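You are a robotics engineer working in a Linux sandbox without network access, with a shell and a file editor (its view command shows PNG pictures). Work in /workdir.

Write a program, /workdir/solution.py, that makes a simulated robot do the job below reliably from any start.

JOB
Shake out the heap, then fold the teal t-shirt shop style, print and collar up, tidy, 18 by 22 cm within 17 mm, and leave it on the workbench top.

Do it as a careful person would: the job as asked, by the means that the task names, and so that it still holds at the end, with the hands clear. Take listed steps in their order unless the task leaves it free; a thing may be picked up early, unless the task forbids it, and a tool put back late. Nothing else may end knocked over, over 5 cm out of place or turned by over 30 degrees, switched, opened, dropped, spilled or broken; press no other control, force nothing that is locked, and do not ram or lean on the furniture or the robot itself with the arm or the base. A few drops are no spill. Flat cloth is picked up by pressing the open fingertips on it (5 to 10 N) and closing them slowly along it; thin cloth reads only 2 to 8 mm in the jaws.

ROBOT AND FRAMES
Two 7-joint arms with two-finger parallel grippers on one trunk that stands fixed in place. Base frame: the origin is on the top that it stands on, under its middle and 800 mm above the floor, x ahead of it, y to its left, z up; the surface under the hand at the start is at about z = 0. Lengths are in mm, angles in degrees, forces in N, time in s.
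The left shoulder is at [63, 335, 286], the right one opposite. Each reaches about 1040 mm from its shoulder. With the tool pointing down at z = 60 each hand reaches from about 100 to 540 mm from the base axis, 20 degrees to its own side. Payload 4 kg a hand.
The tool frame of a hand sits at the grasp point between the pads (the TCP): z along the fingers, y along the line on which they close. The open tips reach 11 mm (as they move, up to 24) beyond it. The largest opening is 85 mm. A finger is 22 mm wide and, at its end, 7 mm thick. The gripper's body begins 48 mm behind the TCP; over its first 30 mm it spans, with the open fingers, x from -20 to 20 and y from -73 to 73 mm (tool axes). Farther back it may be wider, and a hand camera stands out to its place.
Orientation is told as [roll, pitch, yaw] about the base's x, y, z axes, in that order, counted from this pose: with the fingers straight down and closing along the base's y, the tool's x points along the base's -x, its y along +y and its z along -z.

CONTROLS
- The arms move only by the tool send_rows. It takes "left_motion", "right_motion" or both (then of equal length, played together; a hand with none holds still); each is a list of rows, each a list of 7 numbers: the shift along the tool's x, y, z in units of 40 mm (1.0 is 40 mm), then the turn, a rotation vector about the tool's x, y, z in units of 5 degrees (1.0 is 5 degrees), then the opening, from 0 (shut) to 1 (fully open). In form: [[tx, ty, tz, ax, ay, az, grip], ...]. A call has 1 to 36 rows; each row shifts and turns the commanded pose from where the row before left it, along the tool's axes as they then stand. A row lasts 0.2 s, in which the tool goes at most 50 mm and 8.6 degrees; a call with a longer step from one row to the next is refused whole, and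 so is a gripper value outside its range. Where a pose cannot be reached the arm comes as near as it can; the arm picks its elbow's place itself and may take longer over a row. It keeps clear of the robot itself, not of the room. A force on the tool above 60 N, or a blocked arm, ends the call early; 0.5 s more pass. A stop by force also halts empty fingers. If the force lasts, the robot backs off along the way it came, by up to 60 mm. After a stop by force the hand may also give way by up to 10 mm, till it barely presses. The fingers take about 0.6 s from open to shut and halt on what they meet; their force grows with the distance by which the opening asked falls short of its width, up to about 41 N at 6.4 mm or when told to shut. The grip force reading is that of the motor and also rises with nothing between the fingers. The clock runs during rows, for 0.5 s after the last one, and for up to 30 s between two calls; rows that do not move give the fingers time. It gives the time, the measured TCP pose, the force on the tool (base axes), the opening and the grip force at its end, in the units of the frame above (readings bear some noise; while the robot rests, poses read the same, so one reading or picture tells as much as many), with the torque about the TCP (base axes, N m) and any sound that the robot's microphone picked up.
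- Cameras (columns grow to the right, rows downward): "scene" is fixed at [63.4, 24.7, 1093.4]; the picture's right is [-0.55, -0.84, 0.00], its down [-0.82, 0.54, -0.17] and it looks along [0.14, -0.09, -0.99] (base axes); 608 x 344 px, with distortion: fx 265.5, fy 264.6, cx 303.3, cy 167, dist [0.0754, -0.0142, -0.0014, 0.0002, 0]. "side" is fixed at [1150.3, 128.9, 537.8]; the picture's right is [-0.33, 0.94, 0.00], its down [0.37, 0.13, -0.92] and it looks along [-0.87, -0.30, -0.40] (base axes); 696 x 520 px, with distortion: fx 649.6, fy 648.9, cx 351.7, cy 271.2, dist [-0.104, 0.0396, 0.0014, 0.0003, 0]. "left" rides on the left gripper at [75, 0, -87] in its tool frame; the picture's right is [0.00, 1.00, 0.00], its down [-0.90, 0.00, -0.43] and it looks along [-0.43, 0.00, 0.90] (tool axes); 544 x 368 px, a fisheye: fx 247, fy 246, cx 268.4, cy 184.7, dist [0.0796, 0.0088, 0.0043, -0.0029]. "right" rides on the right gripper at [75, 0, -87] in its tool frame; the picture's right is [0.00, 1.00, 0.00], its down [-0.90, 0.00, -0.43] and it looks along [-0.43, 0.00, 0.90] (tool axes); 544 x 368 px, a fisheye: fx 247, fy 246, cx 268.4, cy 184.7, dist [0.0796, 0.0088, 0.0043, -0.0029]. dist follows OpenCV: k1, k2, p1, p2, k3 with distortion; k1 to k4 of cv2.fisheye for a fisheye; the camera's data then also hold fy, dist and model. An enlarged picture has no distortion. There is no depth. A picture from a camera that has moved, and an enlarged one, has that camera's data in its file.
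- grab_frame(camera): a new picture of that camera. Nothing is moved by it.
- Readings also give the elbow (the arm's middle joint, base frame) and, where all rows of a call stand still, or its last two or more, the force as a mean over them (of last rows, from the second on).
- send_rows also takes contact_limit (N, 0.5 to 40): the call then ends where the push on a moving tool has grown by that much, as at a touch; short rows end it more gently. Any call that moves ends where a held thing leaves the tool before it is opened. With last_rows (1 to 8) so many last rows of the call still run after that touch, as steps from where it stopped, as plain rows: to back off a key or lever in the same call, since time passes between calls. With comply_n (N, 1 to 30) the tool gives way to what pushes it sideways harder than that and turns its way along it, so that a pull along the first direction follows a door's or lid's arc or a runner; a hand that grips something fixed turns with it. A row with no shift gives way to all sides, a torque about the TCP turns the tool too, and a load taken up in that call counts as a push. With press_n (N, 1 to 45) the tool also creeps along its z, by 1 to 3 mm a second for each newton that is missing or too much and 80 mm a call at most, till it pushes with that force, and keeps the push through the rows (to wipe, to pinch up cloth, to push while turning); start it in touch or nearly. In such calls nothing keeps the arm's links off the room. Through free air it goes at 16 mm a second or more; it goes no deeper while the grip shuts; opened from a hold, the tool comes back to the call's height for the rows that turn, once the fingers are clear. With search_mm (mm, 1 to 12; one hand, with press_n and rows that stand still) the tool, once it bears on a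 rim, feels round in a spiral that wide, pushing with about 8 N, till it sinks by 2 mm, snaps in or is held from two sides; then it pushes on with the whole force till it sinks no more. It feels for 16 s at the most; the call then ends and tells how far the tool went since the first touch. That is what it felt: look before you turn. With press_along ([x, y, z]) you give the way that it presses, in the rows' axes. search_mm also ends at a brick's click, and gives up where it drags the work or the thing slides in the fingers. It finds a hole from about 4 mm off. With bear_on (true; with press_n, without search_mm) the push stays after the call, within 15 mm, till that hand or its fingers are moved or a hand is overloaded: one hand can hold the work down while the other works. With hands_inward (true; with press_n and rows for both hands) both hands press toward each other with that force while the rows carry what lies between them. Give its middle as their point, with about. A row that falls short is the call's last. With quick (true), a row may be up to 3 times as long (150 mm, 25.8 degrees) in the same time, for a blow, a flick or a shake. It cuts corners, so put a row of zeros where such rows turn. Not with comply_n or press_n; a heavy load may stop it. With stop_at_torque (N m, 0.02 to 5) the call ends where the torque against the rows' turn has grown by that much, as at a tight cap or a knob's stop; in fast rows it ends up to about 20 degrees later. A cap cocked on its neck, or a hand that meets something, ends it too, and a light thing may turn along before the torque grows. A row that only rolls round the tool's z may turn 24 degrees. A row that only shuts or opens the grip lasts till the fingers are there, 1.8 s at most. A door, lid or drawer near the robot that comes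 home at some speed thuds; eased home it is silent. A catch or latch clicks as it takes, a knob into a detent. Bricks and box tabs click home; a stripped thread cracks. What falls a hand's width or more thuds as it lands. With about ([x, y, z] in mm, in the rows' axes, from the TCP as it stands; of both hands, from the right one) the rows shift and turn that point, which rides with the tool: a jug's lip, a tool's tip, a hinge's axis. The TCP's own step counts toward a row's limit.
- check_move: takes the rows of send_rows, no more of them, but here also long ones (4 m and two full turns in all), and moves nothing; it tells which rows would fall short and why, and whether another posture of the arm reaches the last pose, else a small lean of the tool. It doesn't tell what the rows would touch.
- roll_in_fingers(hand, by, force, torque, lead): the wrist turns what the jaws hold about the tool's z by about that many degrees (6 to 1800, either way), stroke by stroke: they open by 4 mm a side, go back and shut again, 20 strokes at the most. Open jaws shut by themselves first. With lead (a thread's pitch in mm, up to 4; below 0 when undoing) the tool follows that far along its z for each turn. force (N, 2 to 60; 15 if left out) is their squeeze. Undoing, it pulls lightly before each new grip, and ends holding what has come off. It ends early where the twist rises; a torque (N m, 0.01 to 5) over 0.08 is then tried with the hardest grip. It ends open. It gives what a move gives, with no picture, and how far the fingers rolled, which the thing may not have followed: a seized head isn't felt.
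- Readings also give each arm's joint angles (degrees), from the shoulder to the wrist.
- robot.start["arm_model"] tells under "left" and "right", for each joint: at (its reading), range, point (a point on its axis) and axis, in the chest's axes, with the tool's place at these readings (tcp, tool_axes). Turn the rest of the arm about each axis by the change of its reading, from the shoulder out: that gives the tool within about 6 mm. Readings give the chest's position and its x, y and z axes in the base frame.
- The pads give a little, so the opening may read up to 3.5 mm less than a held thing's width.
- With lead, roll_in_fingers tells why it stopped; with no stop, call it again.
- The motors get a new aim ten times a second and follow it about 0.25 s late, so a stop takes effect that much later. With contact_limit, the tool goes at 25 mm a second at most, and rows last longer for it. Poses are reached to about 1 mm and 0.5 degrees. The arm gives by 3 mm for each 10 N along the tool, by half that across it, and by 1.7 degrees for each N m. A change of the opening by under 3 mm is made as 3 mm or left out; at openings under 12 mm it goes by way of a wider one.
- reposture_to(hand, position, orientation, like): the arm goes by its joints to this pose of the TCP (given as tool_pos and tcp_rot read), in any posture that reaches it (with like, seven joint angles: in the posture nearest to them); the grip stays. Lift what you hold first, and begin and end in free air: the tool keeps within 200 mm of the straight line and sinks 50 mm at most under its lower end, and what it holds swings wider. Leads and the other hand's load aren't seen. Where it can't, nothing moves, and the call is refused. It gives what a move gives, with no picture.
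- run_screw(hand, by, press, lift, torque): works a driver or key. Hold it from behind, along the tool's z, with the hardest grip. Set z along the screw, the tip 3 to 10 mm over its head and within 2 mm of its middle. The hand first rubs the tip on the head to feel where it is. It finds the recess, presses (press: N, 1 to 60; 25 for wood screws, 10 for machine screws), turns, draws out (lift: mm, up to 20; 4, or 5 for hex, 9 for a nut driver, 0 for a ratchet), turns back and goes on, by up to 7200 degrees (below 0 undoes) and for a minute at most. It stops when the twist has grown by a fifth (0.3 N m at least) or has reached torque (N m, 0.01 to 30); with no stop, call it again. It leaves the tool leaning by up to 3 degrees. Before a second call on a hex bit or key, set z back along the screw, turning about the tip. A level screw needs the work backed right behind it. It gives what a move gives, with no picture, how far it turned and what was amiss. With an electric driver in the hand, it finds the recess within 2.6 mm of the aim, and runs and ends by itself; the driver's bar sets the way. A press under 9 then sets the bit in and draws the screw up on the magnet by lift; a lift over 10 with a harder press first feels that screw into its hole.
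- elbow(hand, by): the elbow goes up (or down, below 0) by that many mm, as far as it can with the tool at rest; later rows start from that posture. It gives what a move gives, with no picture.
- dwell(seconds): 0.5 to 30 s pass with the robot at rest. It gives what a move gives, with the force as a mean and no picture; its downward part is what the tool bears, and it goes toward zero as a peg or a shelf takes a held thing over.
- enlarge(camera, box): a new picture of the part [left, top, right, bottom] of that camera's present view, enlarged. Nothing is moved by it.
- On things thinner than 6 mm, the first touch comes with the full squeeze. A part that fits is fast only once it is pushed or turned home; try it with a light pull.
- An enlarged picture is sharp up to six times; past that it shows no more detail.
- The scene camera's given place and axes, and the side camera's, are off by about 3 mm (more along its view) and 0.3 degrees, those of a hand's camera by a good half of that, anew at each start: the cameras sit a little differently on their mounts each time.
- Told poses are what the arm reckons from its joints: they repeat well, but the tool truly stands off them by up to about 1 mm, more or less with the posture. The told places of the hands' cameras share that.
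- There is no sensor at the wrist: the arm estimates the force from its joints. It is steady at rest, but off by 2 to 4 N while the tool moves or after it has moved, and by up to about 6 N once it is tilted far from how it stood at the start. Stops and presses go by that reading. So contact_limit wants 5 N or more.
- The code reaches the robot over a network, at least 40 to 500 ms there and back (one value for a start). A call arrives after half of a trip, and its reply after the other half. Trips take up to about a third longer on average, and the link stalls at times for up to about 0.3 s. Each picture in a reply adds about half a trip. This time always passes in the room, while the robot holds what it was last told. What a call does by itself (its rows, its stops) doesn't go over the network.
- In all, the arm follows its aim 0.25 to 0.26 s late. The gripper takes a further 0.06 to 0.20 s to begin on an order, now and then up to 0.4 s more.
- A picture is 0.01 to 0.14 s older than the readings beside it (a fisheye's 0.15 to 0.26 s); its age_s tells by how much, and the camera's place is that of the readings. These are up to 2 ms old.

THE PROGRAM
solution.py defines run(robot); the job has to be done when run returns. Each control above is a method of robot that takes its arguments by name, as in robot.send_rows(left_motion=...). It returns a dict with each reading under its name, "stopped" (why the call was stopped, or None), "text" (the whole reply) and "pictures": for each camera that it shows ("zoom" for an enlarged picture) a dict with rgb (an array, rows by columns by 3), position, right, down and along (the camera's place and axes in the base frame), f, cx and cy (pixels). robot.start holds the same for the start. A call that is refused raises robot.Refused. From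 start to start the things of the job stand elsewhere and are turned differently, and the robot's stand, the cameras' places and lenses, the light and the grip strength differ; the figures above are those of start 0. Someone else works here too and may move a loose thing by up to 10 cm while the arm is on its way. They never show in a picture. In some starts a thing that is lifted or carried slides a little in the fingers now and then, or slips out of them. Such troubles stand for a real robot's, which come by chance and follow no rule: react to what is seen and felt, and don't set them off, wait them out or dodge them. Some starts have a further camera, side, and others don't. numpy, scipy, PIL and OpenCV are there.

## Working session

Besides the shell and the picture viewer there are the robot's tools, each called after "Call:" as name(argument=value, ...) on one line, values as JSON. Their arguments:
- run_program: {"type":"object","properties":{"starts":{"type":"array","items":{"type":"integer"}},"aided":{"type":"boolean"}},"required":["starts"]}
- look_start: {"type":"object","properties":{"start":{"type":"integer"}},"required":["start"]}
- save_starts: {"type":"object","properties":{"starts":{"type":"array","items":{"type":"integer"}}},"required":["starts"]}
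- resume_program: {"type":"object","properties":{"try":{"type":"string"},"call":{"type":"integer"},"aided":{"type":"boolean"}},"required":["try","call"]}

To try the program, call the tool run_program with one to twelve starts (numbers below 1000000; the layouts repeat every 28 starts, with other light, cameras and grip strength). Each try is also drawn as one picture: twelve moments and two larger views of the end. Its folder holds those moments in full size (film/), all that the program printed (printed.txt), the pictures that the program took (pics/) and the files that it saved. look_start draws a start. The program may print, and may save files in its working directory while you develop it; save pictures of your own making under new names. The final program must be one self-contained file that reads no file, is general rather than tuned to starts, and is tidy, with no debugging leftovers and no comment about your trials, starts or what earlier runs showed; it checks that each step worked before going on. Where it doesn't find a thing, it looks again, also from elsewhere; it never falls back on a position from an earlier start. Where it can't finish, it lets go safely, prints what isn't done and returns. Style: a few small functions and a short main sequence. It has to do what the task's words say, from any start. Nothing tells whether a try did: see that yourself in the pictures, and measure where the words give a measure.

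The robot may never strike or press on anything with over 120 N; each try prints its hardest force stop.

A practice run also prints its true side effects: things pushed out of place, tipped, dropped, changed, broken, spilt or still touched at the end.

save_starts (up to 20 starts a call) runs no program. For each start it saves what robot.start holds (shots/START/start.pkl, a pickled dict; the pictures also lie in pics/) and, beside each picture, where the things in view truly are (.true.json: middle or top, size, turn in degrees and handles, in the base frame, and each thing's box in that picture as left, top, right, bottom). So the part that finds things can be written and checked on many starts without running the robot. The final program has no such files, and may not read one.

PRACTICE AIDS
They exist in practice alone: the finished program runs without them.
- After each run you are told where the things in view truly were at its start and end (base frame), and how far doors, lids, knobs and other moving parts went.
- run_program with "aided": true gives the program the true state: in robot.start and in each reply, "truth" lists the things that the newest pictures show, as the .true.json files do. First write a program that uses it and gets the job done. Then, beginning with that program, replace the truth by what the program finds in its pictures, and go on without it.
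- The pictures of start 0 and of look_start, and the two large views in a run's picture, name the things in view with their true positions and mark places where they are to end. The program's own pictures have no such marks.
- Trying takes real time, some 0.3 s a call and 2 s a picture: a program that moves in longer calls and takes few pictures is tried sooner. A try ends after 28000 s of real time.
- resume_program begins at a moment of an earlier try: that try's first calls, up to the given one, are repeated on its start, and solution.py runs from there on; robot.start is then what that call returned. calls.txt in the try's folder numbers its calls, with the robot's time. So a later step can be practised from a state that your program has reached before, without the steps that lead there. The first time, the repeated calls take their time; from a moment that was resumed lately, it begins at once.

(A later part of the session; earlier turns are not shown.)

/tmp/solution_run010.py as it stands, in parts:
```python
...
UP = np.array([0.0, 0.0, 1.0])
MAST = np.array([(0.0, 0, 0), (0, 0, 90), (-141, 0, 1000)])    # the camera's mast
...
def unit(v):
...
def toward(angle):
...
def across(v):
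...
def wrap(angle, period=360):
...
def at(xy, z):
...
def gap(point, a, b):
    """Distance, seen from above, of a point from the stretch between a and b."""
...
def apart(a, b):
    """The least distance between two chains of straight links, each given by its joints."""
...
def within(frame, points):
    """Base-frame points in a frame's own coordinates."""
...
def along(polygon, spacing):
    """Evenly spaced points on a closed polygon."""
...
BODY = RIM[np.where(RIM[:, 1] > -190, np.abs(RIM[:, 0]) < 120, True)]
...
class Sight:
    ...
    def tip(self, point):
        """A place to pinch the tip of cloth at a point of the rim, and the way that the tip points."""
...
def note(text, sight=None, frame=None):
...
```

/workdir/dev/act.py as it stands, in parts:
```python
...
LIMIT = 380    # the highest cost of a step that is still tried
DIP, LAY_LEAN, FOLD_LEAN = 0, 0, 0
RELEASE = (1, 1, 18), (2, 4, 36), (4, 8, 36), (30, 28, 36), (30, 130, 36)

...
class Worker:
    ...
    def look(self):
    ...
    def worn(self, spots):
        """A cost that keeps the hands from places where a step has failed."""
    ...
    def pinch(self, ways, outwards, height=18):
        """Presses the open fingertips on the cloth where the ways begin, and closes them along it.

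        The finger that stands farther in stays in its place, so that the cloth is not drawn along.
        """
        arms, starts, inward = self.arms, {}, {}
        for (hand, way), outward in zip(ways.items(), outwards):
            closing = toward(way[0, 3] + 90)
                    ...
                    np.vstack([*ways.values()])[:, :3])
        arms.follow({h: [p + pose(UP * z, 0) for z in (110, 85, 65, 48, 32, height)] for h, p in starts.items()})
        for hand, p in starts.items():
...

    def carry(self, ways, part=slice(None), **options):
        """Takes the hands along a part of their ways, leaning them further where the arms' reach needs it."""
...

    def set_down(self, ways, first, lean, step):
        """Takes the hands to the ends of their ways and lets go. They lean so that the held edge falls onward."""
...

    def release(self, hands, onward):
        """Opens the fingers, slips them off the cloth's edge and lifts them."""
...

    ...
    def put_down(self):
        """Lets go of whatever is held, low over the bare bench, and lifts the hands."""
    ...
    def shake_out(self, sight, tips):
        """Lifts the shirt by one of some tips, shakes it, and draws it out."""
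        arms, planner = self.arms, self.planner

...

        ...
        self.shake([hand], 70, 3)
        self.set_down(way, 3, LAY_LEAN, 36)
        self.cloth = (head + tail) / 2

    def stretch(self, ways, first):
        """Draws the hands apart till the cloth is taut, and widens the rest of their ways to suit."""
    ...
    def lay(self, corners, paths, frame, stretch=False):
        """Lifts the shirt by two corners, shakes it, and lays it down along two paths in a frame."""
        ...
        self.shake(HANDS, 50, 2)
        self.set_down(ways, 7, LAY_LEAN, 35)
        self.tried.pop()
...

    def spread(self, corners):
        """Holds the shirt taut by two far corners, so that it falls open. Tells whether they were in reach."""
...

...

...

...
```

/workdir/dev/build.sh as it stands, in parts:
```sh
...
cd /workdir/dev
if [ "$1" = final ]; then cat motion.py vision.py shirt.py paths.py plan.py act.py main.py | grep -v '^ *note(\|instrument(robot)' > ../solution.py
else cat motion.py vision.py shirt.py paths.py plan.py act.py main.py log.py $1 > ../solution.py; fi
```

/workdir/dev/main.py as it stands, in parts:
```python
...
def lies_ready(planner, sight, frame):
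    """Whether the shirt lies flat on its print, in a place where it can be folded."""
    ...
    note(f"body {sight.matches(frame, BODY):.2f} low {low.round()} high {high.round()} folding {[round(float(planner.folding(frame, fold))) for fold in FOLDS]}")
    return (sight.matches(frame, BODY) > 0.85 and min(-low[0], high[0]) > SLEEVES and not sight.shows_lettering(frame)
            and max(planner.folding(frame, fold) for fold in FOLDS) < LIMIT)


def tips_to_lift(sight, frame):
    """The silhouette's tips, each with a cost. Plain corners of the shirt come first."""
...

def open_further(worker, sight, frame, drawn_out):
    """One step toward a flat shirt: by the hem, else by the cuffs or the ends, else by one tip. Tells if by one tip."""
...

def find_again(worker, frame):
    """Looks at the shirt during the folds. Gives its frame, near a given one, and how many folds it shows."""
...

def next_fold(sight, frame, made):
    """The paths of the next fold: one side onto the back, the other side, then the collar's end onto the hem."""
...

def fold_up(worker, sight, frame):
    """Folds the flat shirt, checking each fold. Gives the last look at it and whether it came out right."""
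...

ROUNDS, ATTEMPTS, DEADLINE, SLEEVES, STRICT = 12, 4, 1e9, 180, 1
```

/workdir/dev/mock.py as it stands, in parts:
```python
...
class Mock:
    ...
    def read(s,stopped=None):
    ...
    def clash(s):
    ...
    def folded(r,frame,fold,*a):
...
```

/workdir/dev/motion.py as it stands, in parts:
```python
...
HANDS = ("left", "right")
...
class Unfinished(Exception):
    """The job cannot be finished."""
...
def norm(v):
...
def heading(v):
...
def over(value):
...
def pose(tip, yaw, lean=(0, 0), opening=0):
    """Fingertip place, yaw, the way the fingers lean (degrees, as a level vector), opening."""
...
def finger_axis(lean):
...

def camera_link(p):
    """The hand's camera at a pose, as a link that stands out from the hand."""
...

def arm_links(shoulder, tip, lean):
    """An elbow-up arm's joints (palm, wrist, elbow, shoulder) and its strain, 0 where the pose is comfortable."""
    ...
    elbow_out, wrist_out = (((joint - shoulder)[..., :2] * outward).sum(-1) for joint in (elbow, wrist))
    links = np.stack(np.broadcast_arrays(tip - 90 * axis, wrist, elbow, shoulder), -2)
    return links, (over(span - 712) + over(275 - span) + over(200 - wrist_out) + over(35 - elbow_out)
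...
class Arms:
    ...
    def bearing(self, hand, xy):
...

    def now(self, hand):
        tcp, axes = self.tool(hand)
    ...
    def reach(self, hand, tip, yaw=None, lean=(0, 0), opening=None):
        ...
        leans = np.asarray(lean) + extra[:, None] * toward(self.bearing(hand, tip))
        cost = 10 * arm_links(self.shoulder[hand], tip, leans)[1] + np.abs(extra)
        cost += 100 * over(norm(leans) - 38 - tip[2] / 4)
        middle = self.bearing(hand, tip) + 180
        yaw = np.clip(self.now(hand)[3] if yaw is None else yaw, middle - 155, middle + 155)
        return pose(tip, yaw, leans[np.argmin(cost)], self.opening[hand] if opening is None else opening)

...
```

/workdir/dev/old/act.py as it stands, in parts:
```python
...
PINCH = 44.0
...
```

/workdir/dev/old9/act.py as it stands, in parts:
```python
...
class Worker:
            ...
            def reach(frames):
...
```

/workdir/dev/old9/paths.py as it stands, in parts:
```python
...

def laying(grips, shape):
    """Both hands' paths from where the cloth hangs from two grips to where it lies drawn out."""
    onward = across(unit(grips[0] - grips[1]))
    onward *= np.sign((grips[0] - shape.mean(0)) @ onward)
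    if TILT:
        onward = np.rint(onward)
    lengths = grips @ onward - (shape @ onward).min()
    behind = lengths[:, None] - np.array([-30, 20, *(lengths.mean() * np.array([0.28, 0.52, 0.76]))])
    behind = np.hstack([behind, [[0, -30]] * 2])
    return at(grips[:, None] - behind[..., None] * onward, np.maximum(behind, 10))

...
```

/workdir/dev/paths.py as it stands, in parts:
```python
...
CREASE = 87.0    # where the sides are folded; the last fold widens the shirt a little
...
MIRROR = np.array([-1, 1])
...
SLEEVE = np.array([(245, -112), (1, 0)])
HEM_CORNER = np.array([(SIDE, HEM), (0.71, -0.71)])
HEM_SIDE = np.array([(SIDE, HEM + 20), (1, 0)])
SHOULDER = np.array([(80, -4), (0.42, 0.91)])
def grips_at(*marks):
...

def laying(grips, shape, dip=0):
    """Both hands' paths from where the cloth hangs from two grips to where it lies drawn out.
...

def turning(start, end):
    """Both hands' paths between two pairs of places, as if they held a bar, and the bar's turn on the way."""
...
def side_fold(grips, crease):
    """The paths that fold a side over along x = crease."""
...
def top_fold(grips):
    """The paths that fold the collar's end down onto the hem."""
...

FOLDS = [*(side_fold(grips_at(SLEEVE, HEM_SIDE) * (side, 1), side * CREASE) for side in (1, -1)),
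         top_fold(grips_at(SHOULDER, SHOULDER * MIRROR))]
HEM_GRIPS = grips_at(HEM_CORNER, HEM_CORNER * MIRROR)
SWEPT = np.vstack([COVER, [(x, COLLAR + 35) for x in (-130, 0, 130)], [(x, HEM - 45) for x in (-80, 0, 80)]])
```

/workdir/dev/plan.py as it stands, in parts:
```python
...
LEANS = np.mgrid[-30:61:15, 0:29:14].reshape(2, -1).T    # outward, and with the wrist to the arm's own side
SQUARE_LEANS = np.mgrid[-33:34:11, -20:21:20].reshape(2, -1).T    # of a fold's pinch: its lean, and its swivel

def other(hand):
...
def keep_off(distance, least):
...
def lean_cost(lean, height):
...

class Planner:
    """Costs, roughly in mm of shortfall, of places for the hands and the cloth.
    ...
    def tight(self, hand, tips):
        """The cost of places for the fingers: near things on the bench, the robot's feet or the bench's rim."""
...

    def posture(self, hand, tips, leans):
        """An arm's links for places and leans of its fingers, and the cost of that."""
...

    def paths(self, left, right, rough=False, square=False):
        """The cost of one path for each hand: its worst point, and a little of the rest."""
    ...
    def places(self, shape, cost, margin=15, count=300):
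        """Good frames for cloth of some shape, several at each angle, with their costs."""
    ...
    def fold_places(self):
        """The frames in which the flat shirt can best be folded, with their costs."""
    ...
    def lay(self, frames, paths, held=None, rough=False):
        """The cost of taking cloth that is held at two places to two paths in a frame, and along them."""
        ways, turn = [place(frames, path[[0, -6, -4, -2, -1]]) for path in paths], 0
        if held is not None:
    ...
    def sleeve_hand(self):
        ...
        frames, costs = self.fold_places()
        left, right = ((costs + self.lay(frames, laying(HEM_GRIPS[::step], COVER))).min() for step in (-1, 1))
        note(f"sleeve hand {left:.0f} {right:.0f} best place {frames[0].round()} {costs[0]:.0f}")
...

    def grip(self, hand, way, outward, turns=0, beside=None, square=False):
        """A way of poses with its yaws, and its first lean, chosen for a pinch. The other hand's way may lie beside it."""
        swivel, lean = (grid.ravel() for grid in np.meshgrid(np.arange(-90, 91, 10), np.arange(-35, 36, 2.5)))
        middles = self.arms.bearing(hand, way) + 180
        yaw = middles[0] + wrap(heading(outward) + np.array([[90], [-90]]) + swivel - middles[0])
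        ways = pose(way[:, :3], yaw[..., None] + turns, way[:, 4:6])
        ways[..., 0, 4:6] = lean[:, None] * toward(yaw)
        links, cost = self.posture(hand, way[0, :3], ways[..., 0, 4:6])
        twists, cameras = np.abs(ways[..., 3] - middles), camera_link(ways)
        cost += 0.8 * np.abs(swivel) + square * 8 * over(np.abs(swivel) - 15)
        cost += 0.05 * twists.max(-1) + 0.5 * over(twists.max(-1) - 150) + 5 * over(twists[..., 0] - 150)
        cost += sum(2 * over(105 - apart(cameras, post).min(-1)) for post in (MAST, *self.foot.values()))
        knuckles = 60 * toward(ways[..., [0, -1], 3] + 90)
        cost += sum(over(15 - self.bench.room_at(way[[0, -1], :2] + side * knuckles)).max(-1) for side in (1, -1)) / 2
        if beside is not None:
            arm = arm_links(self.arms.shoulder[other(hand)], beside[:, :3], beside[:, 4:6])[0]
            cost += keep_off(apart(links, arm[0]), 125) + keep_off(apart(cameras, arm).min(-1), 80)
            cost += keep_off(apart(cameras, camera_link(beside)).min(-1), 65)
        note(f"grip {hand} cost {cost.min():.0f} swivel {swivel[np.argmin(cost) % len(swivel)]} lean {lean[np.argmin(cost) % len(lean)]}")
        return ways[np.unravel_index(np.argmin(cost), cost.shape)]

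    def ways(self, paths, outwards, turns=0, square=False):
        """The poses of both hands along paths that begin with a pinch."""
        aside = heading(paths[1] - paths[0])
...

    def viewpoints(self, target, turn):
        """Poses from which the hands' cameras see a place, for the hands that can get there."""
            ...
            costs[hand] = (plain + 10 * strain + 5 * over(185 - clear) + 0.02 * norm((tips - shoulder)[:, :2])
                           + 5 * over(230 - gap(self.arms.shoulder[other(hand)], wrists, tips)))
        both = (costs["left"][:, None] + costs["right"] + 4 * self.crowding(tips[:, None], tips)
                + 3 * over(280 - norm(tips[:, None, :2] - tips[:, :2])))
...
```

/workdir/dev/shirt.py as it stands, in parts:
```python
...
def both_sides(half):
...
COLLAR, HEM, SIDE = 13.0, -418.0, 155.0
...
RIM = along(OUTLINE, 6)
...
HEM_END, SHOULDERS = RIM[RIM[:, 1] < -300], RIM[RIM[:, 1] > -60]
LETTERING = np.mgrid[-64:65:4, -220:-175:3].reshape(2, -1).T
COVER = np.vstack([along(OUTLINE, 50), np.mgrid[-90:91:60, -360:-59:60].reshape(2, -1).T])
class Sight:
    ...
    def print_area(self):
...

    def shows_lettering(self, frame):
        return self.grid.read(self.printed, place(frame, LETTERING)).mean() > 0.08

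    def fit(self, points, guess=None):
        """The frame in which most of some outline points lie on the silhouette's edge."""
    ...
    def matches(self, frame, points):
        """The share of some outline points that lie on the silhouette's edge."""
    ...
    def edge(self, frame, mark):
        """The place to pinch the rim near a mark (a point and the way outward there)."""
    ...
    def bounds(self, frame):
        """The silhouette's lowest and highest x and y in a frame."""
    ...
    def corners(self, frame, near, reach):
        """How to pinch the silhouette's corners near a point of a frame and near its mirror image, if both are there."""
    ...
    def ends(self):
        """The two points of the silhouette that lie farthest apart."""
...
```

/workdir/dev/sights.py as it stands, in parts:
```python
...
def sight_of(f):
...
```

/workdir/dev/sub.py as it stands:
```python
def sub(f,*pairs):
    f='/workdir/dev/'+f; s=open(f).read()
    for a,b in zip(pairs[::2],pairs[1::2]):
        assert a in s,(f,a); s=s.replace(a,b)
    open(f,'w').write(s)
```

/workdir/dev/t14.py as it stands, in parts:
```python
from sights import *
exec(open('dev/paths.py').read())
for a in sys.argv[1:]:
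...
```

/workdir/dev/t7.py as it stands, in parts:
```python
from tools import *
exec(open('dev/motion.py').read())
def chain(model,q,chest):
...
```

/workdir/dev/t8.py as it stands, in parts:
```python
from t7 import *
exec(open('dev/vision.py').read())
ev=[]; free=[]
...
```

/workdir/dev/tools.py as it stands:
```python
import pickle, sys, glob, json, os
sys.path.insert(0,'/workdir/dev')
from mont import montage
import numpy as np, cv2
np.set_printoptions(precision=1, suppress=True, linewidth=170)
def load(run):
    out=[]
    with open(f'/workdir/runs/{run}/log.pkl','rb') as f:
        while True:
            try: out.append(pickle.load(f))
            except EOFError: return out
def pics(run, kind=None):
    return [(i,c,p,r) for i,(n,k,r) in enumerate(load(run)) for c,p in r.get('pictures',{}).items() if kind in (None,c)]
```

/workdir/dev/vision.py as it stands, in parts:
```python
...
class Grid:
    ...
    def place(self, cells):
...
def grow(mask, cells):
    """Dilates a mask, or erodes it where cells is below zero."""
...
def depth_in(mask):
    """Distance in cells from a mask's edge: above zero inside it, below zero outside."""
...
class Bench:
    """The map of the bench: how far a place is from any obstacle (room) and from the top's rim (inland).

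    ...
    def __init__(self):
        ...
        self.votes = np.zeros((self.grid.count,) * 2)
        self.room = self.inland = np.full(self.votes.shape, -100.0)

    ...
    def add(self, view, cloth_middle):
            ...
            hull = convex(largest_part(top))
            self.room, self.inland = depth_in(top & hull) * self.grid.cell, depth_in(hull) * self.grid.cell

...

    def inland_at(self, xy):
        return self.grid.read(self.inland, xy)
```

```bash
cd /workdir; cat > dev/t21.py <<'E'
from sights import *
import re
for run in sys.argv[1:]:
    for d in sorted(glob.glob(f'runs/{run}_start*')):
        L=[l for l in open(d+'/log.txt') if l.startswith('NOTE')]; S=[pickle.load(open(f,'rb')) for f in sorted(glob.glob(d+'/sight*.pkl'))]
        for l in L:
            m=re.match(r'NOTE #(\d+) .*chosen \[(.*)\]',l)
            if m:
                goal=np.array(m[2].split(),float); nxt=[s for s in S if s[5]>int(m[1])]
                if nxt: print(d[5:],goal,'off',within(goal,nxt[0][3][None])[0].round(),round(wrap(nxt[0][3][2]-goal[2])),nxt[0][0][5:24],[ (within(nxt[0][3],s[3][None])[0].round().tolist(),round(wrap(s[3][2]-nxt[0][3][2]))) for s in nxt[1:3] if s[0].startswith('rect')])
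E
python3 dev/t21.py 011; grep -h 'leant' runs/011_start*/log.txt | cut -c1-80 | sort | uniq -c; grep -l leant runs/011_start*/log.txt; python3 dev/short.py 011_start0 | cut -c1-220 | tail
```

```text
011_start0 [272. -48.  15.] off [-12.   4.] 1 137156 share 0.81 p []
011_start0 [248. -24.  15.] off [-37. -54.] 5 112828 share 0.48 p []
011_start10 [224.   0.  22.] off [-11.  -6.] 0 132740 share 0.78 p [([6.0, -1.0], -1), ([-4.0, -3.0], 1)]
011_start11 [ 440. -360. -142.] off [-13.   5.] 1 136328 share 0.82 p [([2.0, 0.0], 0), ([-4.0, -2.0], 1)]
011_start12 [224. -24.  22.] off [ 9. -0.] 0 137656 share 0.78 p []
011_start12 [272. -24.  15.] off [ 24. -63.] -8 113528 share 0.52 p []
011_start16 [296.  48. 172.] off [13.  9.] -2 118148 share 0.51 p []
011_start16 [296.  48. 172.] off [  4. -35.] -2 116860 share 0.49 p []
011_start2 [440. 384. -38.] off [17.  5.] -1 139192 share 0.87 p []
011_start2 [272.  48. 165.] off [-34. -32.] 6 124924 share 0.58 p []
011_start3 [ 488. -384. -135.] off [22.  2.] -3 133708 share 0.77 p []
011_start3 [296. -48.   8.] off [  5. -19.] -1 122540 share 0.58 p []
011_start4 [224.   0.  22.] off [-35.  -1.] 4 134956 share 0.85 p [([12.0, -2.0], -2), ([1.0, -4.0], 0)]
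011_start5 [ 464. -360. -135.] off [7. 0.] -1 135172 share 0.80 p []
011_start5 [296. -48.   8.] off [ 12. -18.] -2 128948 share 0.71 p []
011_start6 [ 344. -144. -158.] off [-6. -2.] 1 128224 share 0.69 p []
011_start6 [ 296. -168. -165.] off [11. -8.] -1 130188 share 0.73 p []
011_start6 [ 296. -168. -165.] off [ 14. -10.] -1 129180 share 0.70 p []
011_start7 [ 440. -360. -142.] off [-29.   8.] 3 138692 share 0.86 p [([3.0, -2.0], 0), ([2.0, -4.0], 0)]
011_start9 [272. 288.   0.] off [-14.  -5.] 1 117240 share 0.59 p []
011_start9 [272. 288.   0.] off [-17.  -5.] 2 121064 share 0.60 p []
      1      right hand out of reach, approached as far as the arm can: row 1 | the righ
      1      the right forearm leant on something, up to 33 N | stops so far: 1 | stoppe
      1      the right forearm leant on something, up to 38 N | hardest press of base, t
      1      the right forearm leant on something, up to 48 N | hardest press of base, t
      1      the right forearm leant on something, up to 5 N | hardest press of base, tr
      1      the right forearm leant on something, up to 51 N | hardest press of base, t
      1      the right forearm leant on something, up to 6 N | hardest press of base, tr
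      1      the right forearm leant on something, up to 7 N | hardest press of base, tr
      1      the right forearm leant on something, up to 9 N | hardest press of base, tr
      1      the right upper arm leant on something, up to 17 N | hardest press of base,
      1      the right upper arm leant on something, up to 28 N | hardest press of base,
      1      the right upper arm leant on something, up to 44 N | hardest press of base,
      1      the right upper arm leant on something, up to 58 N | hardest press of base,
runs/011_start10/log.txt
runs/011_start16/log.txt
runs/011_start4/log.txt
start0 112 l from [359.  25. 430.] aim [325. -55. 360.] at [338. -28. 399.] q0 [ 16.  15. -19.  68. -17.  96.  84.] q [ 25.  16. -16.  77. -18.  84.  46.] 7 left hand out of reach, approached as far as the arm can: row 6
start0 113 l from [333. -36. 377.] aim [ 272. -132.  290.] at [338. -28. 399.] q0 [ 25.  16. -16.  77. -18.  84.  46.] q [ 25.  16. -16.  77. -18.  84.  46.] 9 left hand out of reach, approached as far as the arm can: ro
start0 114 r from [424. -84. 150.] aim [424. -84. 200.] at [424. -84. 184.] q0 [34. 26.  0. 99. -0. 55. 98.] q [34. 25.  0. 98.  0. 57. 98.] 4 right hand out of reach, approached as far as the arm can: row 4 (row 4: the 
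```

```bash
cd /workdir && mkdir -p dev/old11 && cp dev/{motion,vision,shirt,paths,plan,act,main}.py dev/old11/ && python3 - <<'E'
import sys; sys.path.insert(0,'dev')
from sub import sub
s=open('dev/motion.py').read()
a=s.index('def camera_link'); b=s.index('def arm_links')
s=s[:a]+s[b:]
open('dev/motion.py','w').write(s)
sub('motion.py',"tip - 90 * axis, wrist","tip - 100 * axis, wrist",
'''    def now(self, hand):''','''    def yaw_range(self, hand, links, lean):
        """The lowest and highest yaw that keep the last joint clear of its ends, however the elbow stands."""
        forearm, axis = links[..., 1, :] - links[..., 2, :], finger_axis(lean)
        bend = forearm - axis * (forearm * axis).sum(-1, keepdims=True)
        middle = self.bearing(hand, links[..., 0, :]) + 180
        skew = wrap(heading(bend + axis * bend[..., 2:] / (1 - axis[..., 2:])) - middle, 180)
        return middle + over(skew) - 150, middle - over(-skew) + 150

    def now(self, hand):''',
'''        cost = 10 * arm_links(self.shoulder[hand], tip, leans)[1] + np.abs(extra)
        cost += 100 * over(norm(leans) - 38 - tip[2] / 4)
        middle = self.bearing(hand, tip) + 180
        yaw = np.clip(self.now(hand)[3] if yaw is None else yaw, middle - 155, middle + 155)
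        return pose(tip, yaw, leans[np.argmin(cost)], self.opening[hand] if opening is None else opening)''',
'''        links, strain = arm_links(self.shoulder[hand], tip, leans)
        best = np.argmin(10 * strain + np.abs(extra) + 100 * over(norm(leans) - 38 - tip[2] / 4))
        yaw = np.clip(self.now(hand)[3] if yaw is None else yaw, *self.yaw_range(hand, links[best], leans[best]))
        return pose(tip, yaw, leans[best], self.opening[hand] if opening is None else opening)''')
E
cat > dev/t22.py <<'E'
from tools import *
exec(open('dev/motion.py').read())
class R: pass
rows=[]
for run in sorted(glob.glob('runs/011_start*')):
    L=load(run[5:]); r=R(); r.start=L[0][2]; A=Arms(r)
    for i,(n,k,rd) in enumerate(L[1:]):
        if 'left_tool_pos' not in rd: continue
        A.reading.update(rd)
        for h in HANDS:
            if h+'_motion' in k:
                p=A.now(h); links,_=arm_links(A.shoulder[h],p[:3],p[4:6]); lo,hi=A.yaw_range(h,links,p[4:6]); m1=A.bearing(h,p)+180
                skew=lo+hi-2*(A.bearing(h,links[0])+180); j7=-A.wrist_sign[h]*rd[h+'_joint angles'][6]
                rows.append((j7,p[3]-m1,p[3]-m1-skew,max(lo-p[3],p[3]-hi),rd[h+'_joint angles'][5],int(run.split('start')[1]),i+1))
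r=np.array(rows); print(len(r)); 
for c in (1,2): print(np.percentile(np.abs(r[:,0]-r[:,c]),[50,90,99,100]))
print(np.percentile(np.abs(r[:,0])-150-r[:,3],[1,50,90,99,100]))
print(r[np.abs(r[:,0])>160].round())
E
python3 dev/t22.py
```

```text
1456
[ 4.4 18.3 42.8 72.2]
[  2.1   8.5  33.3 122.9]
[-36.8  -1.3   2.6  14.9  53.5]
[[ 170.  150.  167.   21.   42.   10.  127.]
 [-163. -148. -157.   11.   47.   11.   83.]
 [-173. -155. -184.   39.   22.   11.   84.]
 [-170. -155. -172.   26.   48.   11.   85.]
 [ 175.  151.  181.   38.   43.    4.  126.]
 [ 172.  155.  196.   59.   52.    4.  127.]]
```

```bash
cd /workdir && python3 - <<'E'
import sys; sys.path.insert(0,'dev')
from sub import sub
def cut(f,a,b,new):
    s=open('dev/'+f).read(); i=s.index(a); j=s.index(b,i) if b else len(s); open('dev/'+f,'w').write(s[:i]+new+s[j:])
sub('vision.py','self.room = self.inland = np.full','self.room = self.inland = self.free = np.full',
'''            self.room, self.inland = depth_in(top & hull) * self.grid.cell, depth_in(hull) * self.grid.cell''',
'''            self.room, self.inland, self.free = (depth_in(m) * self.grid.cell for m in (top & hull, hull, top | ~grow(hull, -4)))''',
'''how far a place is from any obstacle (room) and from the top's rim (inland).''','''how far a place is from the top's rim (inland), from things on it (free), and from both (room).''',
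'''    def inland_at(self, xy):''','''    def free_at(self, xy):
        return self.grid.read(self.free, xy)

    def inland_at(self, xy):''')
sub('plan.py','SQUARE_LEANS = np.mgrid[-33:34:11, -20:21:20].reshape(2, -1).T    # of a fold\'s pinch: its lean, and its swivel','SIDE_LEANS = np.linspace(-35, 35, len(LEANS))[:, None]    # of a pinch, in which both fingertips touch the bench',
'''class Planner:''','''def clash(a, b):
    """The cost of two arms' nearness. Each is given by its camera and its joints."""
    (camera_a, arm_a), (camera_b, arm_b) = ((links[..., :2, :], links[..., 1:, :]) for links in (a, b))
    return keep_off(np.minimum.reduce([apart(arm_a, arm_b), apart(camera_a, arm_b) + 48, apart(camera_b, arm_a) + 48,
                                       apart(camera_a, camera_b) + 55]), 125)


class Planner:''')
cut('plan.py','    def posture(','    def paths(','''    def posture(self, hand, p, yawed=True):
        """An arm's camera and joints at poses, and the cost of these. Their yaws may be left open."""
        tips, leans, foot = p[..., :3], p[..., 4:6], self.foot[other(hand)]
        links, strain = arm_links(self.arms.shoulder[hand], tips, leans)
        cost = (4 * strain + 15 * over(strain - 20) + lean_cost(norm(leans), tips[..., 2]) + self.tight(hand, tips)
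                + keep_off(apart(links, MAST), 105) + keep_off(apart(links, foot), 125)
                + 4 * over(-90 - self.bench.inland_at(links[..., 1, :])))
        low, high = self.arms.yaw_range(hand, links, leans)
        links = np.concatenate([links[..., :1, :] - at(yawed * 80 * toward(p[..., None, 3]), 0), links], -2)
        if yawed:
            twist, knuckles = np.maximum(low - p[..., 3], p[..., 3] - high), 65 * toward(p[..., 3] + 90)
            free = np.minimum(*(self.bench.free_at(tips[..., :2] + side * knuckles) for side in (1, -1)))
            cost += 0.15 * over(twist + 60) + np.where(tips[..., 2] == 0, 8, 2) * over(twist)
            cost += np.where(tips[..., 2] < 40, 4 * over(25 - free) + 0.5 * over(50 - free), 0)
            cost += sum(3 * over(90 - apart(links[..., :2, :], post)) for post in (MAST, *self.foot.values()))
        return links, cost

    def square_yaw(self, hand, path, beside):
        """The yaw that closes along a path: with the camera away from the other hand, if the last joint allows."""
        yaw, away = (heading(p[..., i, :] - path[..., 0, :])[..., None] for p, i in ((path, -1), (beside, 0)))
        yaw, middles = away + wrap(yaw + 90 - away, 180), self.arms.bearing(hand, path) + 180
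        yaw += 180 * (np.abs(wrap(yaw - middles)).max(-1, keepdims=True) > 145)
        return middles[..., :1] + wrap(yaw - middles[..., :1])

    def leaning(self, paths, square=False):
        """The costs along a path for each hand, and the poses in which the hands keep clear of each other.

        A square pinch at a path's start closes along the path, so the hand can only lean to the side there.
        """
        options, each = [], np.arange(paths[0].size // 3)
        for hand, path, beside in zip(HANDS, paths, paths[::-1]):
            shoulder = self.arms.shoulder[hand]
            outward = unit((path - shoulder)[..., None, :2])
            leans = LEANS[:, :1] * outward - np.sign(shoulder[1]) * LEANS[:, 1:] * across(outward)
            yaw = self.square_yaw(hand, path, beside)
            if square:
                leans[..., 0, :, :] = SIDE_LEANS * toward(yaw)
            poses = pose(path[..., None, :], yaw[..., None], leans).reshape(len(each), -1, 7)
            options.append((poses, *self.posture(hand, poses, square)))
        poses, links, costs = zip(*options)
        picks = [cost.argmin(1) for cost in costs]
        for i in (0, 1, 0):
            fixed = each, picks[1 - i]
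            total = costs[i] + costs[1 - i][fixed][:, None] + clash(links[i], links[1 - i][fixed][:, None])
            picks[i] = total.argmin(1)
        return total.min(1).reshape(paths[0].shape[:-1]), [p[each, pick] for p, pick in zip(poses, picks)]

''')
cut('plan.py','    def grip(','    def viewpoints(','''    def grip(self, hand, way, outward, turns=0, beside=None, square=False):
        """A way of poses with its yaws, and its first lean, chosen for a pinch. The other hand's way may lie beside it."""
        swivel, lean = (grid.ravel() for grid in np.meshgrid(np.arange(-90, 91, 10), np.arange(-35, 36, 3.5)))
        middle = self.arms.bearing(hand, way[0]) + 180
        yaw = middle + wrap(heading(outward) + np.array([[90], [-90]]) + swivel - middle)
        ways = pose(way[:, :3], yaw[..., None] + turns, way[:, 4:6])
        ways[..., 0, 4:6] = lean[:, None] * toward(yaw)
        links, costs = self.posture(hand, ways)
        if beside is not None:
            costs += clash(links, self.posture(other(hand), beside)[0])
        costs -= costs.min((0, 1))
        cost = costs[..., 0] + costs[..., 1:].max(-1) + 0.8 * np.abs(swivel) + square * 8 * over(np.abs(swivel) - 15)
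        note(f"grip {hand} cost {cost.min():.0f} swivel {swivel[np.argmin(cost) % len(swivel)]} lean {lean[np.argmin(cost) % len(lean)]}")
        return ways[np.unravel_index(np.argmin(cost), cost.shape)]

    def ways(self, paths, outwards, turns=0, square=False):
        """The poses of both hands along paths that begin with a pinch."""
        ways = self.leaning(paths, square)[1]
        for i in (0, 1, 0):
            ways[i] = self.grip(HANDS[i], ways[i], outwards[i], turns, ways[1 - i], square)
        return dict(zip(HANDS, ways))

''')
sub('plan.py','''                           + 5 * over(230 - gap(self.arms.shoulder[other(hand)], wrists, tips)))''','''                           + 5 * over(230 - gap(self.arms.shoulder[other(hand)], wrists, tips))
                           + 4 * over(-80 - self.bench.inland_at(wrists)))''',
'''        left, right = ((costs + self.lay(frames, laying(HEM_GRIPS[::step], COVER))).min() for step in (-1, 1))''','''        left, right = ((costs + self.lay(frames, laying(HEM_GRIPS[::step], COVER))).min() for step in (-1, 1))''')
cut('paths.py','def laying(','def turning(','''def laying(grips, shape):
    """Both hands' paths from where the cloth hangs from two grips to where it lies drawn out."""
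    onward = across(unit(grips[0] - grips[1]))
    onward *= np.sign((grips[0] - shape.mean(0)) @ onward)
    length = grips[0] @ onward - (shape @ onward).min()
    behind = np.array([length + 30, length - 20, 0.72 * length, 0.48 * length, 0.24 * length, 0])
    return at(grips[:, None] - behind[:, None] * onward, np.maximum(behind, 10))


''')
sub('paths.py','side_fold(grips_at(SLEEVE, HEM_SIDE) * (side, 1), side * CREASE)','side_fold(grips_at(SLEEVE - [(25, 0), (0, 0)], HEM_SIDE) * (side, 1), side * CREASE)',
'SWEPT = np.vstack([COVER, ','SWEPT = np.vstack([np.clip(COVER, (-225, HEM), 225), ')
sub('plan.py','place(frames, path[[0, -6, -4, -2, -1]])','place(frames, path[[0, 2, 4, 5]])')
sub('act.py','DIP, LAY_LEAN, FOLD_LEAN = 0, 0, 0\n','',
'''[p + pose(UP * z, 0) for z in (110, 85, 65, 48, 32, height)] for h, p in starts.items()})''','''[*(arms.reach(h, at(p, z), p[3], p[4:6], PINCH) for z in (110, 85, 62)),
                         *(p + pose(UP * z, 0) for z in (44, 30, height))] for h, p in starts.items()})''',
'self.set_down(way, 3, LAY_LEAN, 36)','self.set_down(way, 3, 36)','self.set_down(ways, 7, LAY_LEAN, 35)','self.set_down(ways, 7, 35)',
'''        self.cloth = (head + tail) / 2
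''','''        self.cloth = (head + tail) / 2
        return head
''','Lifts the shirt by one of some tips, shakes it, and draws it out.','Lifts the shirt by one of some tips, shakes it, and draws it out. Gives where that tip ends.')
cut('act.py','    def set_down(','    def release(','''    def set_down(self, ways, first, step):
        """Takes the hands to the ends of their ways and lets go."""
        self.carry(ways, slice(first, None), step=step)
        self.release(list(ways), unit(sum(way[-1, :2] - way[-3, :2] for way in ways.values())))

''')
cut('act.py','    def spread(',None,'''    def lay_best(self, plans):
        """Makes the cheapest of some lays, each given by its cost and its arguments. Tells whether there was one."""
        if plans:
            note(f"chosen {min(plans, key=lambda plan: plan[0])[3].round()} costs {[round(plan[0]) for plan in plans]}")
            self.lay(*min(plans, key=lambda plan: plan[0])[1:])
        return bool(plans)

    def spread(self, corners):
        """Holds the shirt taut by two far corners, so that it falls open. Tells whether they were in reach.

        If the corners are its own right and left cuff, in that order, it comes to lie on its print.
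        """
        planner, plans = self.planner, []
        grips = np.array([(1, 0), (-1, 0)]) * min(0.5 * norm(corners[0][0] - corners[1][0]), 200)
        for step in (1, -1):
            held, reaching = [spot for spot, _ in corners[::step]], self.reaching(corners[::step])
            paths = laying(grips[::step], SPREAD)

            def cost(frames, rough):
                hem = planner.paths(*(place(frames, [(x, -260, 0)]) for x in (132, -132)[::step]), rough)
                return planner.lay(frames, paths, held, rough) + np.minimum(hem, 250) + self.worn(frames)

            if reaching < LIMIT:
                frames, costs = planner.places(SPREAD, cost, count=120)
                plans.append((reaching + costs.min(), corners[::step], paths, frames[np.argmin(costs)], True))
        return self.lay_best(plans)

    def lay_by_hem(self, corners):
        """Lays the shirt out by its hem, where it can be folded. Tells whether that was in reach."""
        planner, plans = self.planner, []
        frames, folding = planner.fold_places()
        for step in (1, -1):
            held, reaching = [spot for spot, _ in corners[::step]], self.reaching(corners[::step])
            paths = laying(HEM_GRIPS[::step], COVER)
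            costs = planner.lay(frames, paths, held) + self.worn(frames)
            best = np.argmin(costs + folding)
            note(f"option {step} reach {reaching:.0f} lay {costs[best]:.0f} folding {folding[best]:.0f} goal {frames[best].round()}")
            if max(reaching, costs[best]) < LIMIT:
                plans.append((reaching + costs[best] + folding[best], corners[::step], paths, frames[best]))
        return self.lay_best(plans)

    def fold(self, frame, folds):
        """Makes one of some folds, each given with a cost: pinches where its paths begin and carries the cloth over."""
        orders = [(cost, [place(frame, path) for path in fold[::step]]) for cost, fold in folds for step in (1, -1)]
        _, paths = min(orders, key=lambda order: order[0] + self.planner.paths(*order[1], square=True))
        note(f"fold cost {_:.0f} + {self.planner.paths(*paths, square=True):.0f} from {[within(frame, p[0]).round().tolist() for p in paths]} to {[within(frame, p[-1]).round().tolist() for p in paths]}")
        outwards = [unit(path[0, :2] - path[-1, :2]) for path in paths]
        ways = self.planner.ways(paths, outwards, square=True)
        self.pinch(ways, outwards)
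        self.set_down(ways, 1, 30)
''')
sub('paths.py','SWEPT =','''SPREAD = np.vstack([along(both_sides([(235, 0), (190, -260), (90, -310)]), 50),    # the shirt held by two far corners
                    np.mgrid[-150:151:75, -225:-74:75].reshape(2, -1).T])
SWEPT =''')
cut('main.py','def open_further(','def find_again(','''def open_further(worker, sight, frame, head):
    """One step toward a flat shirt: by the hem, else by the cuffs or the ends, else by one tip.

    Gives where that one tip ends; given back as head, it is taken for the shirt's own left cuff.
    """
    face_up = sight.shows_lettering(frame)
    hem = sight.area > 85000 and sight.matches(frame, HEM_END) > 0.65 and sight.corners(frame, HEM_CORNER[0], 55)
    cuffs = sight.area > 70000 and sight.matches(frame, SHOULDERS) > 0.52 and sight.corners(frame, SLEEVE[0], 110)
    if hem and not (face_up and cuffs) and worker.lay_by_hem(hem):
        return None
    if cuffs and worker.spread(cuffs[::-1] if face_up else cuffs):
        return None
    if head is not None and norm(np.subtract(*sight.ends())) > 330:
        if worker.spread([sight.tip(end) for end in sorted(sight.ends(), key=lambda end: -norm(end - head))]):
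            return None
    return worker.shake_out(sight, list(tips_to_lift(sight, frame)))


def flatten(worker, sight):
    """Shakes the shirt out until it lies flat on its print."""
    head = None
    for _ in range(ROUNDS):
        frame = sight.fit(RIM)
        note(f"area {sight.area} share {sight.matches(frame, RIM):.2f} print {sight.print_area()} folding -", sight, frame)
        if lies_ready(worker.planner, sight, frame):
            return sight, frame
        if worker.arms.reading["time_s"] > DEADLINE:
            break
        try:
            head = open_further(worker, sight, frame, head)
        except Trouble as trouble:
            print("Starting a step over:", str(trouble)[:80])
            worker.put_down()
        sight = worker.look()
    raise Unfinished("the shirt does not lie flat")


''')
cut('main.py','def next_fold(','def fold_up(','''def next_folds(sight, frame, made):
    """Ways to make the next fold, each with a cost: one side onto the back, the other, the collar's end onto the hem."""
    def grips(*marks):
        return within(frame, [sight.edge(frame, mark) for mark in marks])

    if made == 2:
        return [(0, top_fold(grips(SHOULDER, SHOULDER * MIRROR)))]
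    side, crease = (1, CREASE) if made == 0 else (-1, sight.bounds(frame)[1][0] - 2 * CREASE - 3)
    sleeve, hem = grips(SLEEVE * (side, 1), HEM_SIDE * (side, 1))
    return [(1.5 * inward + upward, side_fold([sleeve - (side * inward, 0), hem + (0, upward)], crease))
            for inward in np.arange(0, 1 + over(abs(sleeve[0]) - 170), 15) for upward in (0, 25, 50)]


''')
sub('main.py','next_fold(sight','next_folds(sight','1e9, 180, 1','1e9, 170, 1')
sub('shirt.py','LETTERING = np.mgrid[-64:65:4, -220:-175:3].reshape(2, -1).T','PRINT = np.mgrid[-56:57:4, -212:-95:4].reshape(2, -1).T',
'''    def shows_lettering(self, frame):
        return self.grid.read(self.printed, place(frame, LETTERING)).mean() > 0.08''','''    def face_up(self, frame):
        return self.grid.read(self.printed, place(frame, PRINT)).mean() > 0.1''')
sub('main.py','sight.shows_lettering(frame)','sight.face_up(frame)')
E
cat dev/t18.py; cat > dev/t23.py <<'E'
from sights import *
for f in sorted(glob.glob('runs/011_start*/sight*.pkl')):
    s,v,text,frame,truth,n=sight_of(f)
    if text.startswith('area') and s.area>70000:
        print(f[14:].replace('/sight',':')[:-4],f'{s.grid.read(s.printed, place(frame, PRINT)).mean():.2f}/{s.matches(frame,SHOULDERS):.2f}/{s.matches(frame,HEM_END):.2f}/{int(bool(s.corners(frame,np.array([245,-112]),110)))}',end='  ')
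E
python3 dev/t23.py
```

```text
# study: best fold frames per stand with square pinches, and the hem lay's costs
import sys; starts=list(map(int,sys.argv[1:])); sys.argv=sys.argv[:1]
exec(open('dev/mock.py').read().split("ims=[];")[0].replace("open('solution.py').read()","''.join(open(f'/workdir/dev/{n}.py').read() for n in ('motion','vision','shirt','paths','plan','act'))+'\\ndef note(*a): pass'"))
os.makedirs('/tmp/mock',exist_ok=True); os.chdir('/tmp/mock')
ims=[]
for n in starts:
    M=Mock(n); W=Worker(M); W.survey(); W.bench.add(W.view_of(np.array([300.,0])),W.cloth); P=W.planner
    t0=time.time(); F,C=P.fold_places(); print(n,f'{time.time()-t0:.0f}s')
    la,lb=(P.lay(F,laying(HEM_GRIPS[::s],COVER)) for s in (-1,1)); parts=[P.folding(F,f) for f in FOLDS]; cr=P.cramped(place(F,SWEPT))
    seen=[]
    for i in np.argsort(C+np.minimum(la,lb)):
        if all(abs(wrap(F[i,2]-a))>20 for a in seen) and len(seen)<4:
            seen.append(F[i,2]); print('  ',F[i].round(),f'cr {cr[i]:.0f} s {parts[0][i]:.0f} {parts[1][i]:.0f} top {parts[2][i]:.0f} lay L {la[i]:.0f} R {lb[i]:.0f}')
            if len(seen)<3: M.cloth=place(F[i],OUTLINE); im=M.picture()[110:460,120:820,::-1].copy(); cv2.putText(im,str(n),(5,35),0,1.2,(0,255,255),3); ims.append(im)
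montage(ims,'/workdir/v/a.png',4,420)
0:02 0.00/0.71/0.00/1  0:03 0.00/1.00/0.27/1  0:04 0.00/0.00/0.95/1  0:05 0.41/1.00/1.00/1  0:06 0.00/0.85/0.20/1  0:07 0.00/0.88/0.20/1  10:03 0.42/1.00/0.19/1  10:04 0.00/0.00/0.92/1  10:05 0.00/1.00/1.00/1  11:03 0.37/1.00/0.23/1  11:04 0.00/0.00/1.00/1  11:05 0.00/1.00/0.99/1  12:03 0.00/1.00/0.20/1  12:04 0.00/0.00/0.95/1  12:05 0.42/1.00/0.90/1  12:06 0.00/0.80/0.09/1  12:07 0.00/0.00/0.98/1  16:03 0.15/0.00/1.00/1  16:04 0.00/0.00/1.00/1  16:05 0.00/0.92/0.14/1  16:06 0.00/0.00/0.95/1  2:03 0.00/1.00/0.26/1  2:04 0.00/0.00/0.92/1  2:05 0.43/1.00/0.96/1  2:06 0.00/0.83/0.32/1  3:03 0.00/0.99/0.30/1  3:04 0.00/0.00/0.88/1  3:05 0.43/0.67/0.96/1  3:06 0.00/1.00/0.35/1  4:03 0.43/1.00/0.30/1  4:04 0.00/0.00/0.89/1  4:05 0.00/1.00/0.92/1  5:03 0.00/0.88/0.19/1  5:04 0.00/0.00/1.00/1  5:05 0.42/1.00/0.99/1  5:06 0.00/0.95/0.43/1  5:07 0.00/0.00/1.00/1  6:03 0.00/0.00/1.00/1  6:04 0.00/0.88/0.76/1  6:05 0.00/1.00/0.84/1  6:06 0.00/1.00/0.80/1  7:03 0.40/1.00/0.26/1  7:04 0.00/0.00/0.99/1  7:05 0.00/1.00/0.98/1  9:03 0.41/1.00/0.29/1  9:04 0.00/0.00/1.00/1  9:05 0.00/0.85/0.88/1  9:06 0.00/0.77/0.92/0  
```

```bash
cd /workdir && python3 - <<'E'
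import sys; sys.path.insert(0,'dev')
from sub import sub
sub('main.py','if hem and not (face_up and cuffs) and','if hem and not (face_up and sight.matches(frame, BODY) > 0.8) and')
E
rm -f v/a.png; (python3 dev/t18.py 0 4 2 16 6 9 17 1) 2>&1 | tail -50
```

```text
0 18s
   [ 464. -336. -135.] cr 2 s 12 21 top 86 lay L 50 R 140
   [296. -48.   8.] cr 0 s 25 19 top 40 lay L 147 R 89
   [200. -24.  30.] cr 27 s 21 90 top 35 lay L 114 R 312
   [200. -72.  52.] cr 26 s 76 162 top 54 lay L 163 R 1243
4 18s
   [ 464. -312. -135.] cr 40 s 25 74 top 99 lay L 31 R 140
   [224.   0.  22.] cr 39 s 62 24 top 166 lay L 131 R 54
   [176.   0.  45.] cr 74 s 140 161 top 70 lay L 131 R 666
   [ 488. -216. -112.] cr 118 s 74 198 top 186 lay L 204 R 326
2 12s
   [464. 336. -45.] cr 2 s 21 12 top 85 lay L 50 R 140
   [224.  24. 158.] cr 2 s 44 18 top 44 lay L 112 R 82
   [ 344.   48. -180.] cr 43 s 16 8 top 53 lay L 267 R 202
   [224.  96. 128.] cr 26 s 94 71 top 55 lay L 160 R 1467
16 11s
   [224.   0. 158.] cr 20 s 23 26 top 32 lay L 105 R 37
   [464. 336. -45.] cr 0 s 23 12 top 86 lay L 48 R 150
   [ 368.   96. -180.] cr 2 s 26 10 top 41 lay L 168 R 131
   [224.  96. 128.] cr 10 s 98 33 top 55 lay L 155 R 1461
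6 13s
   [ 296. -192. -165.] cr 65 s 201 79 top 52 lay L 2046 R 312
   [224. -24. 158.] cr 150 s 18 245 top 55 lay L 369 R 303
   [272. 312.   8.] cr 178 s 315 96 top 142 lay L 4844 R 141
   [296. 192. -15.] cr 137 s 190 221 top 325 lay L 2038 R 190
9 12s
   [272. 288.   0.] cr 153 s 185 75 top 56 lay L 4636 R 154
   [ 296. -192. -165.] cr 94 s 201 50 top 52 lay L 2043 R 310
   [200. -72. 158.] cr 148 s 142 129 top 49 lay L 432 R 290
   [224. 264.  22.] cr 157 s 241 120 top 77 lay L 4666 R 405
17 13s
   [200. -24. 165.] cr 175 s 319 289 top 123 lay L 408 R 1696
   [ 344. -120. -150.] cr 206 s 255 324 top 146 lay L 1272 R 438
   [272. 192.  -8.] cr 238 s 399 273 top 523 lay L 2931 R 119
   [ 272. -192. -172.] cr 228 s 282 517 top 252 lay L 2975 R 470
1 11s
   [ 248. -216. -172.] cr 435 s 303 807 top 167 lay L 4957 R 618
   [200. -24. 165.] cr 408 s 385 1228 top 433 lay L 853 R 2065
   [ 152. -144. -150.] cr 476 s 1022 659 top 1437 lay L 4709 R 552
   [ -64. -576.  142.] cr 462 s 335 55 top 4165 lay L 2154 R 991
```

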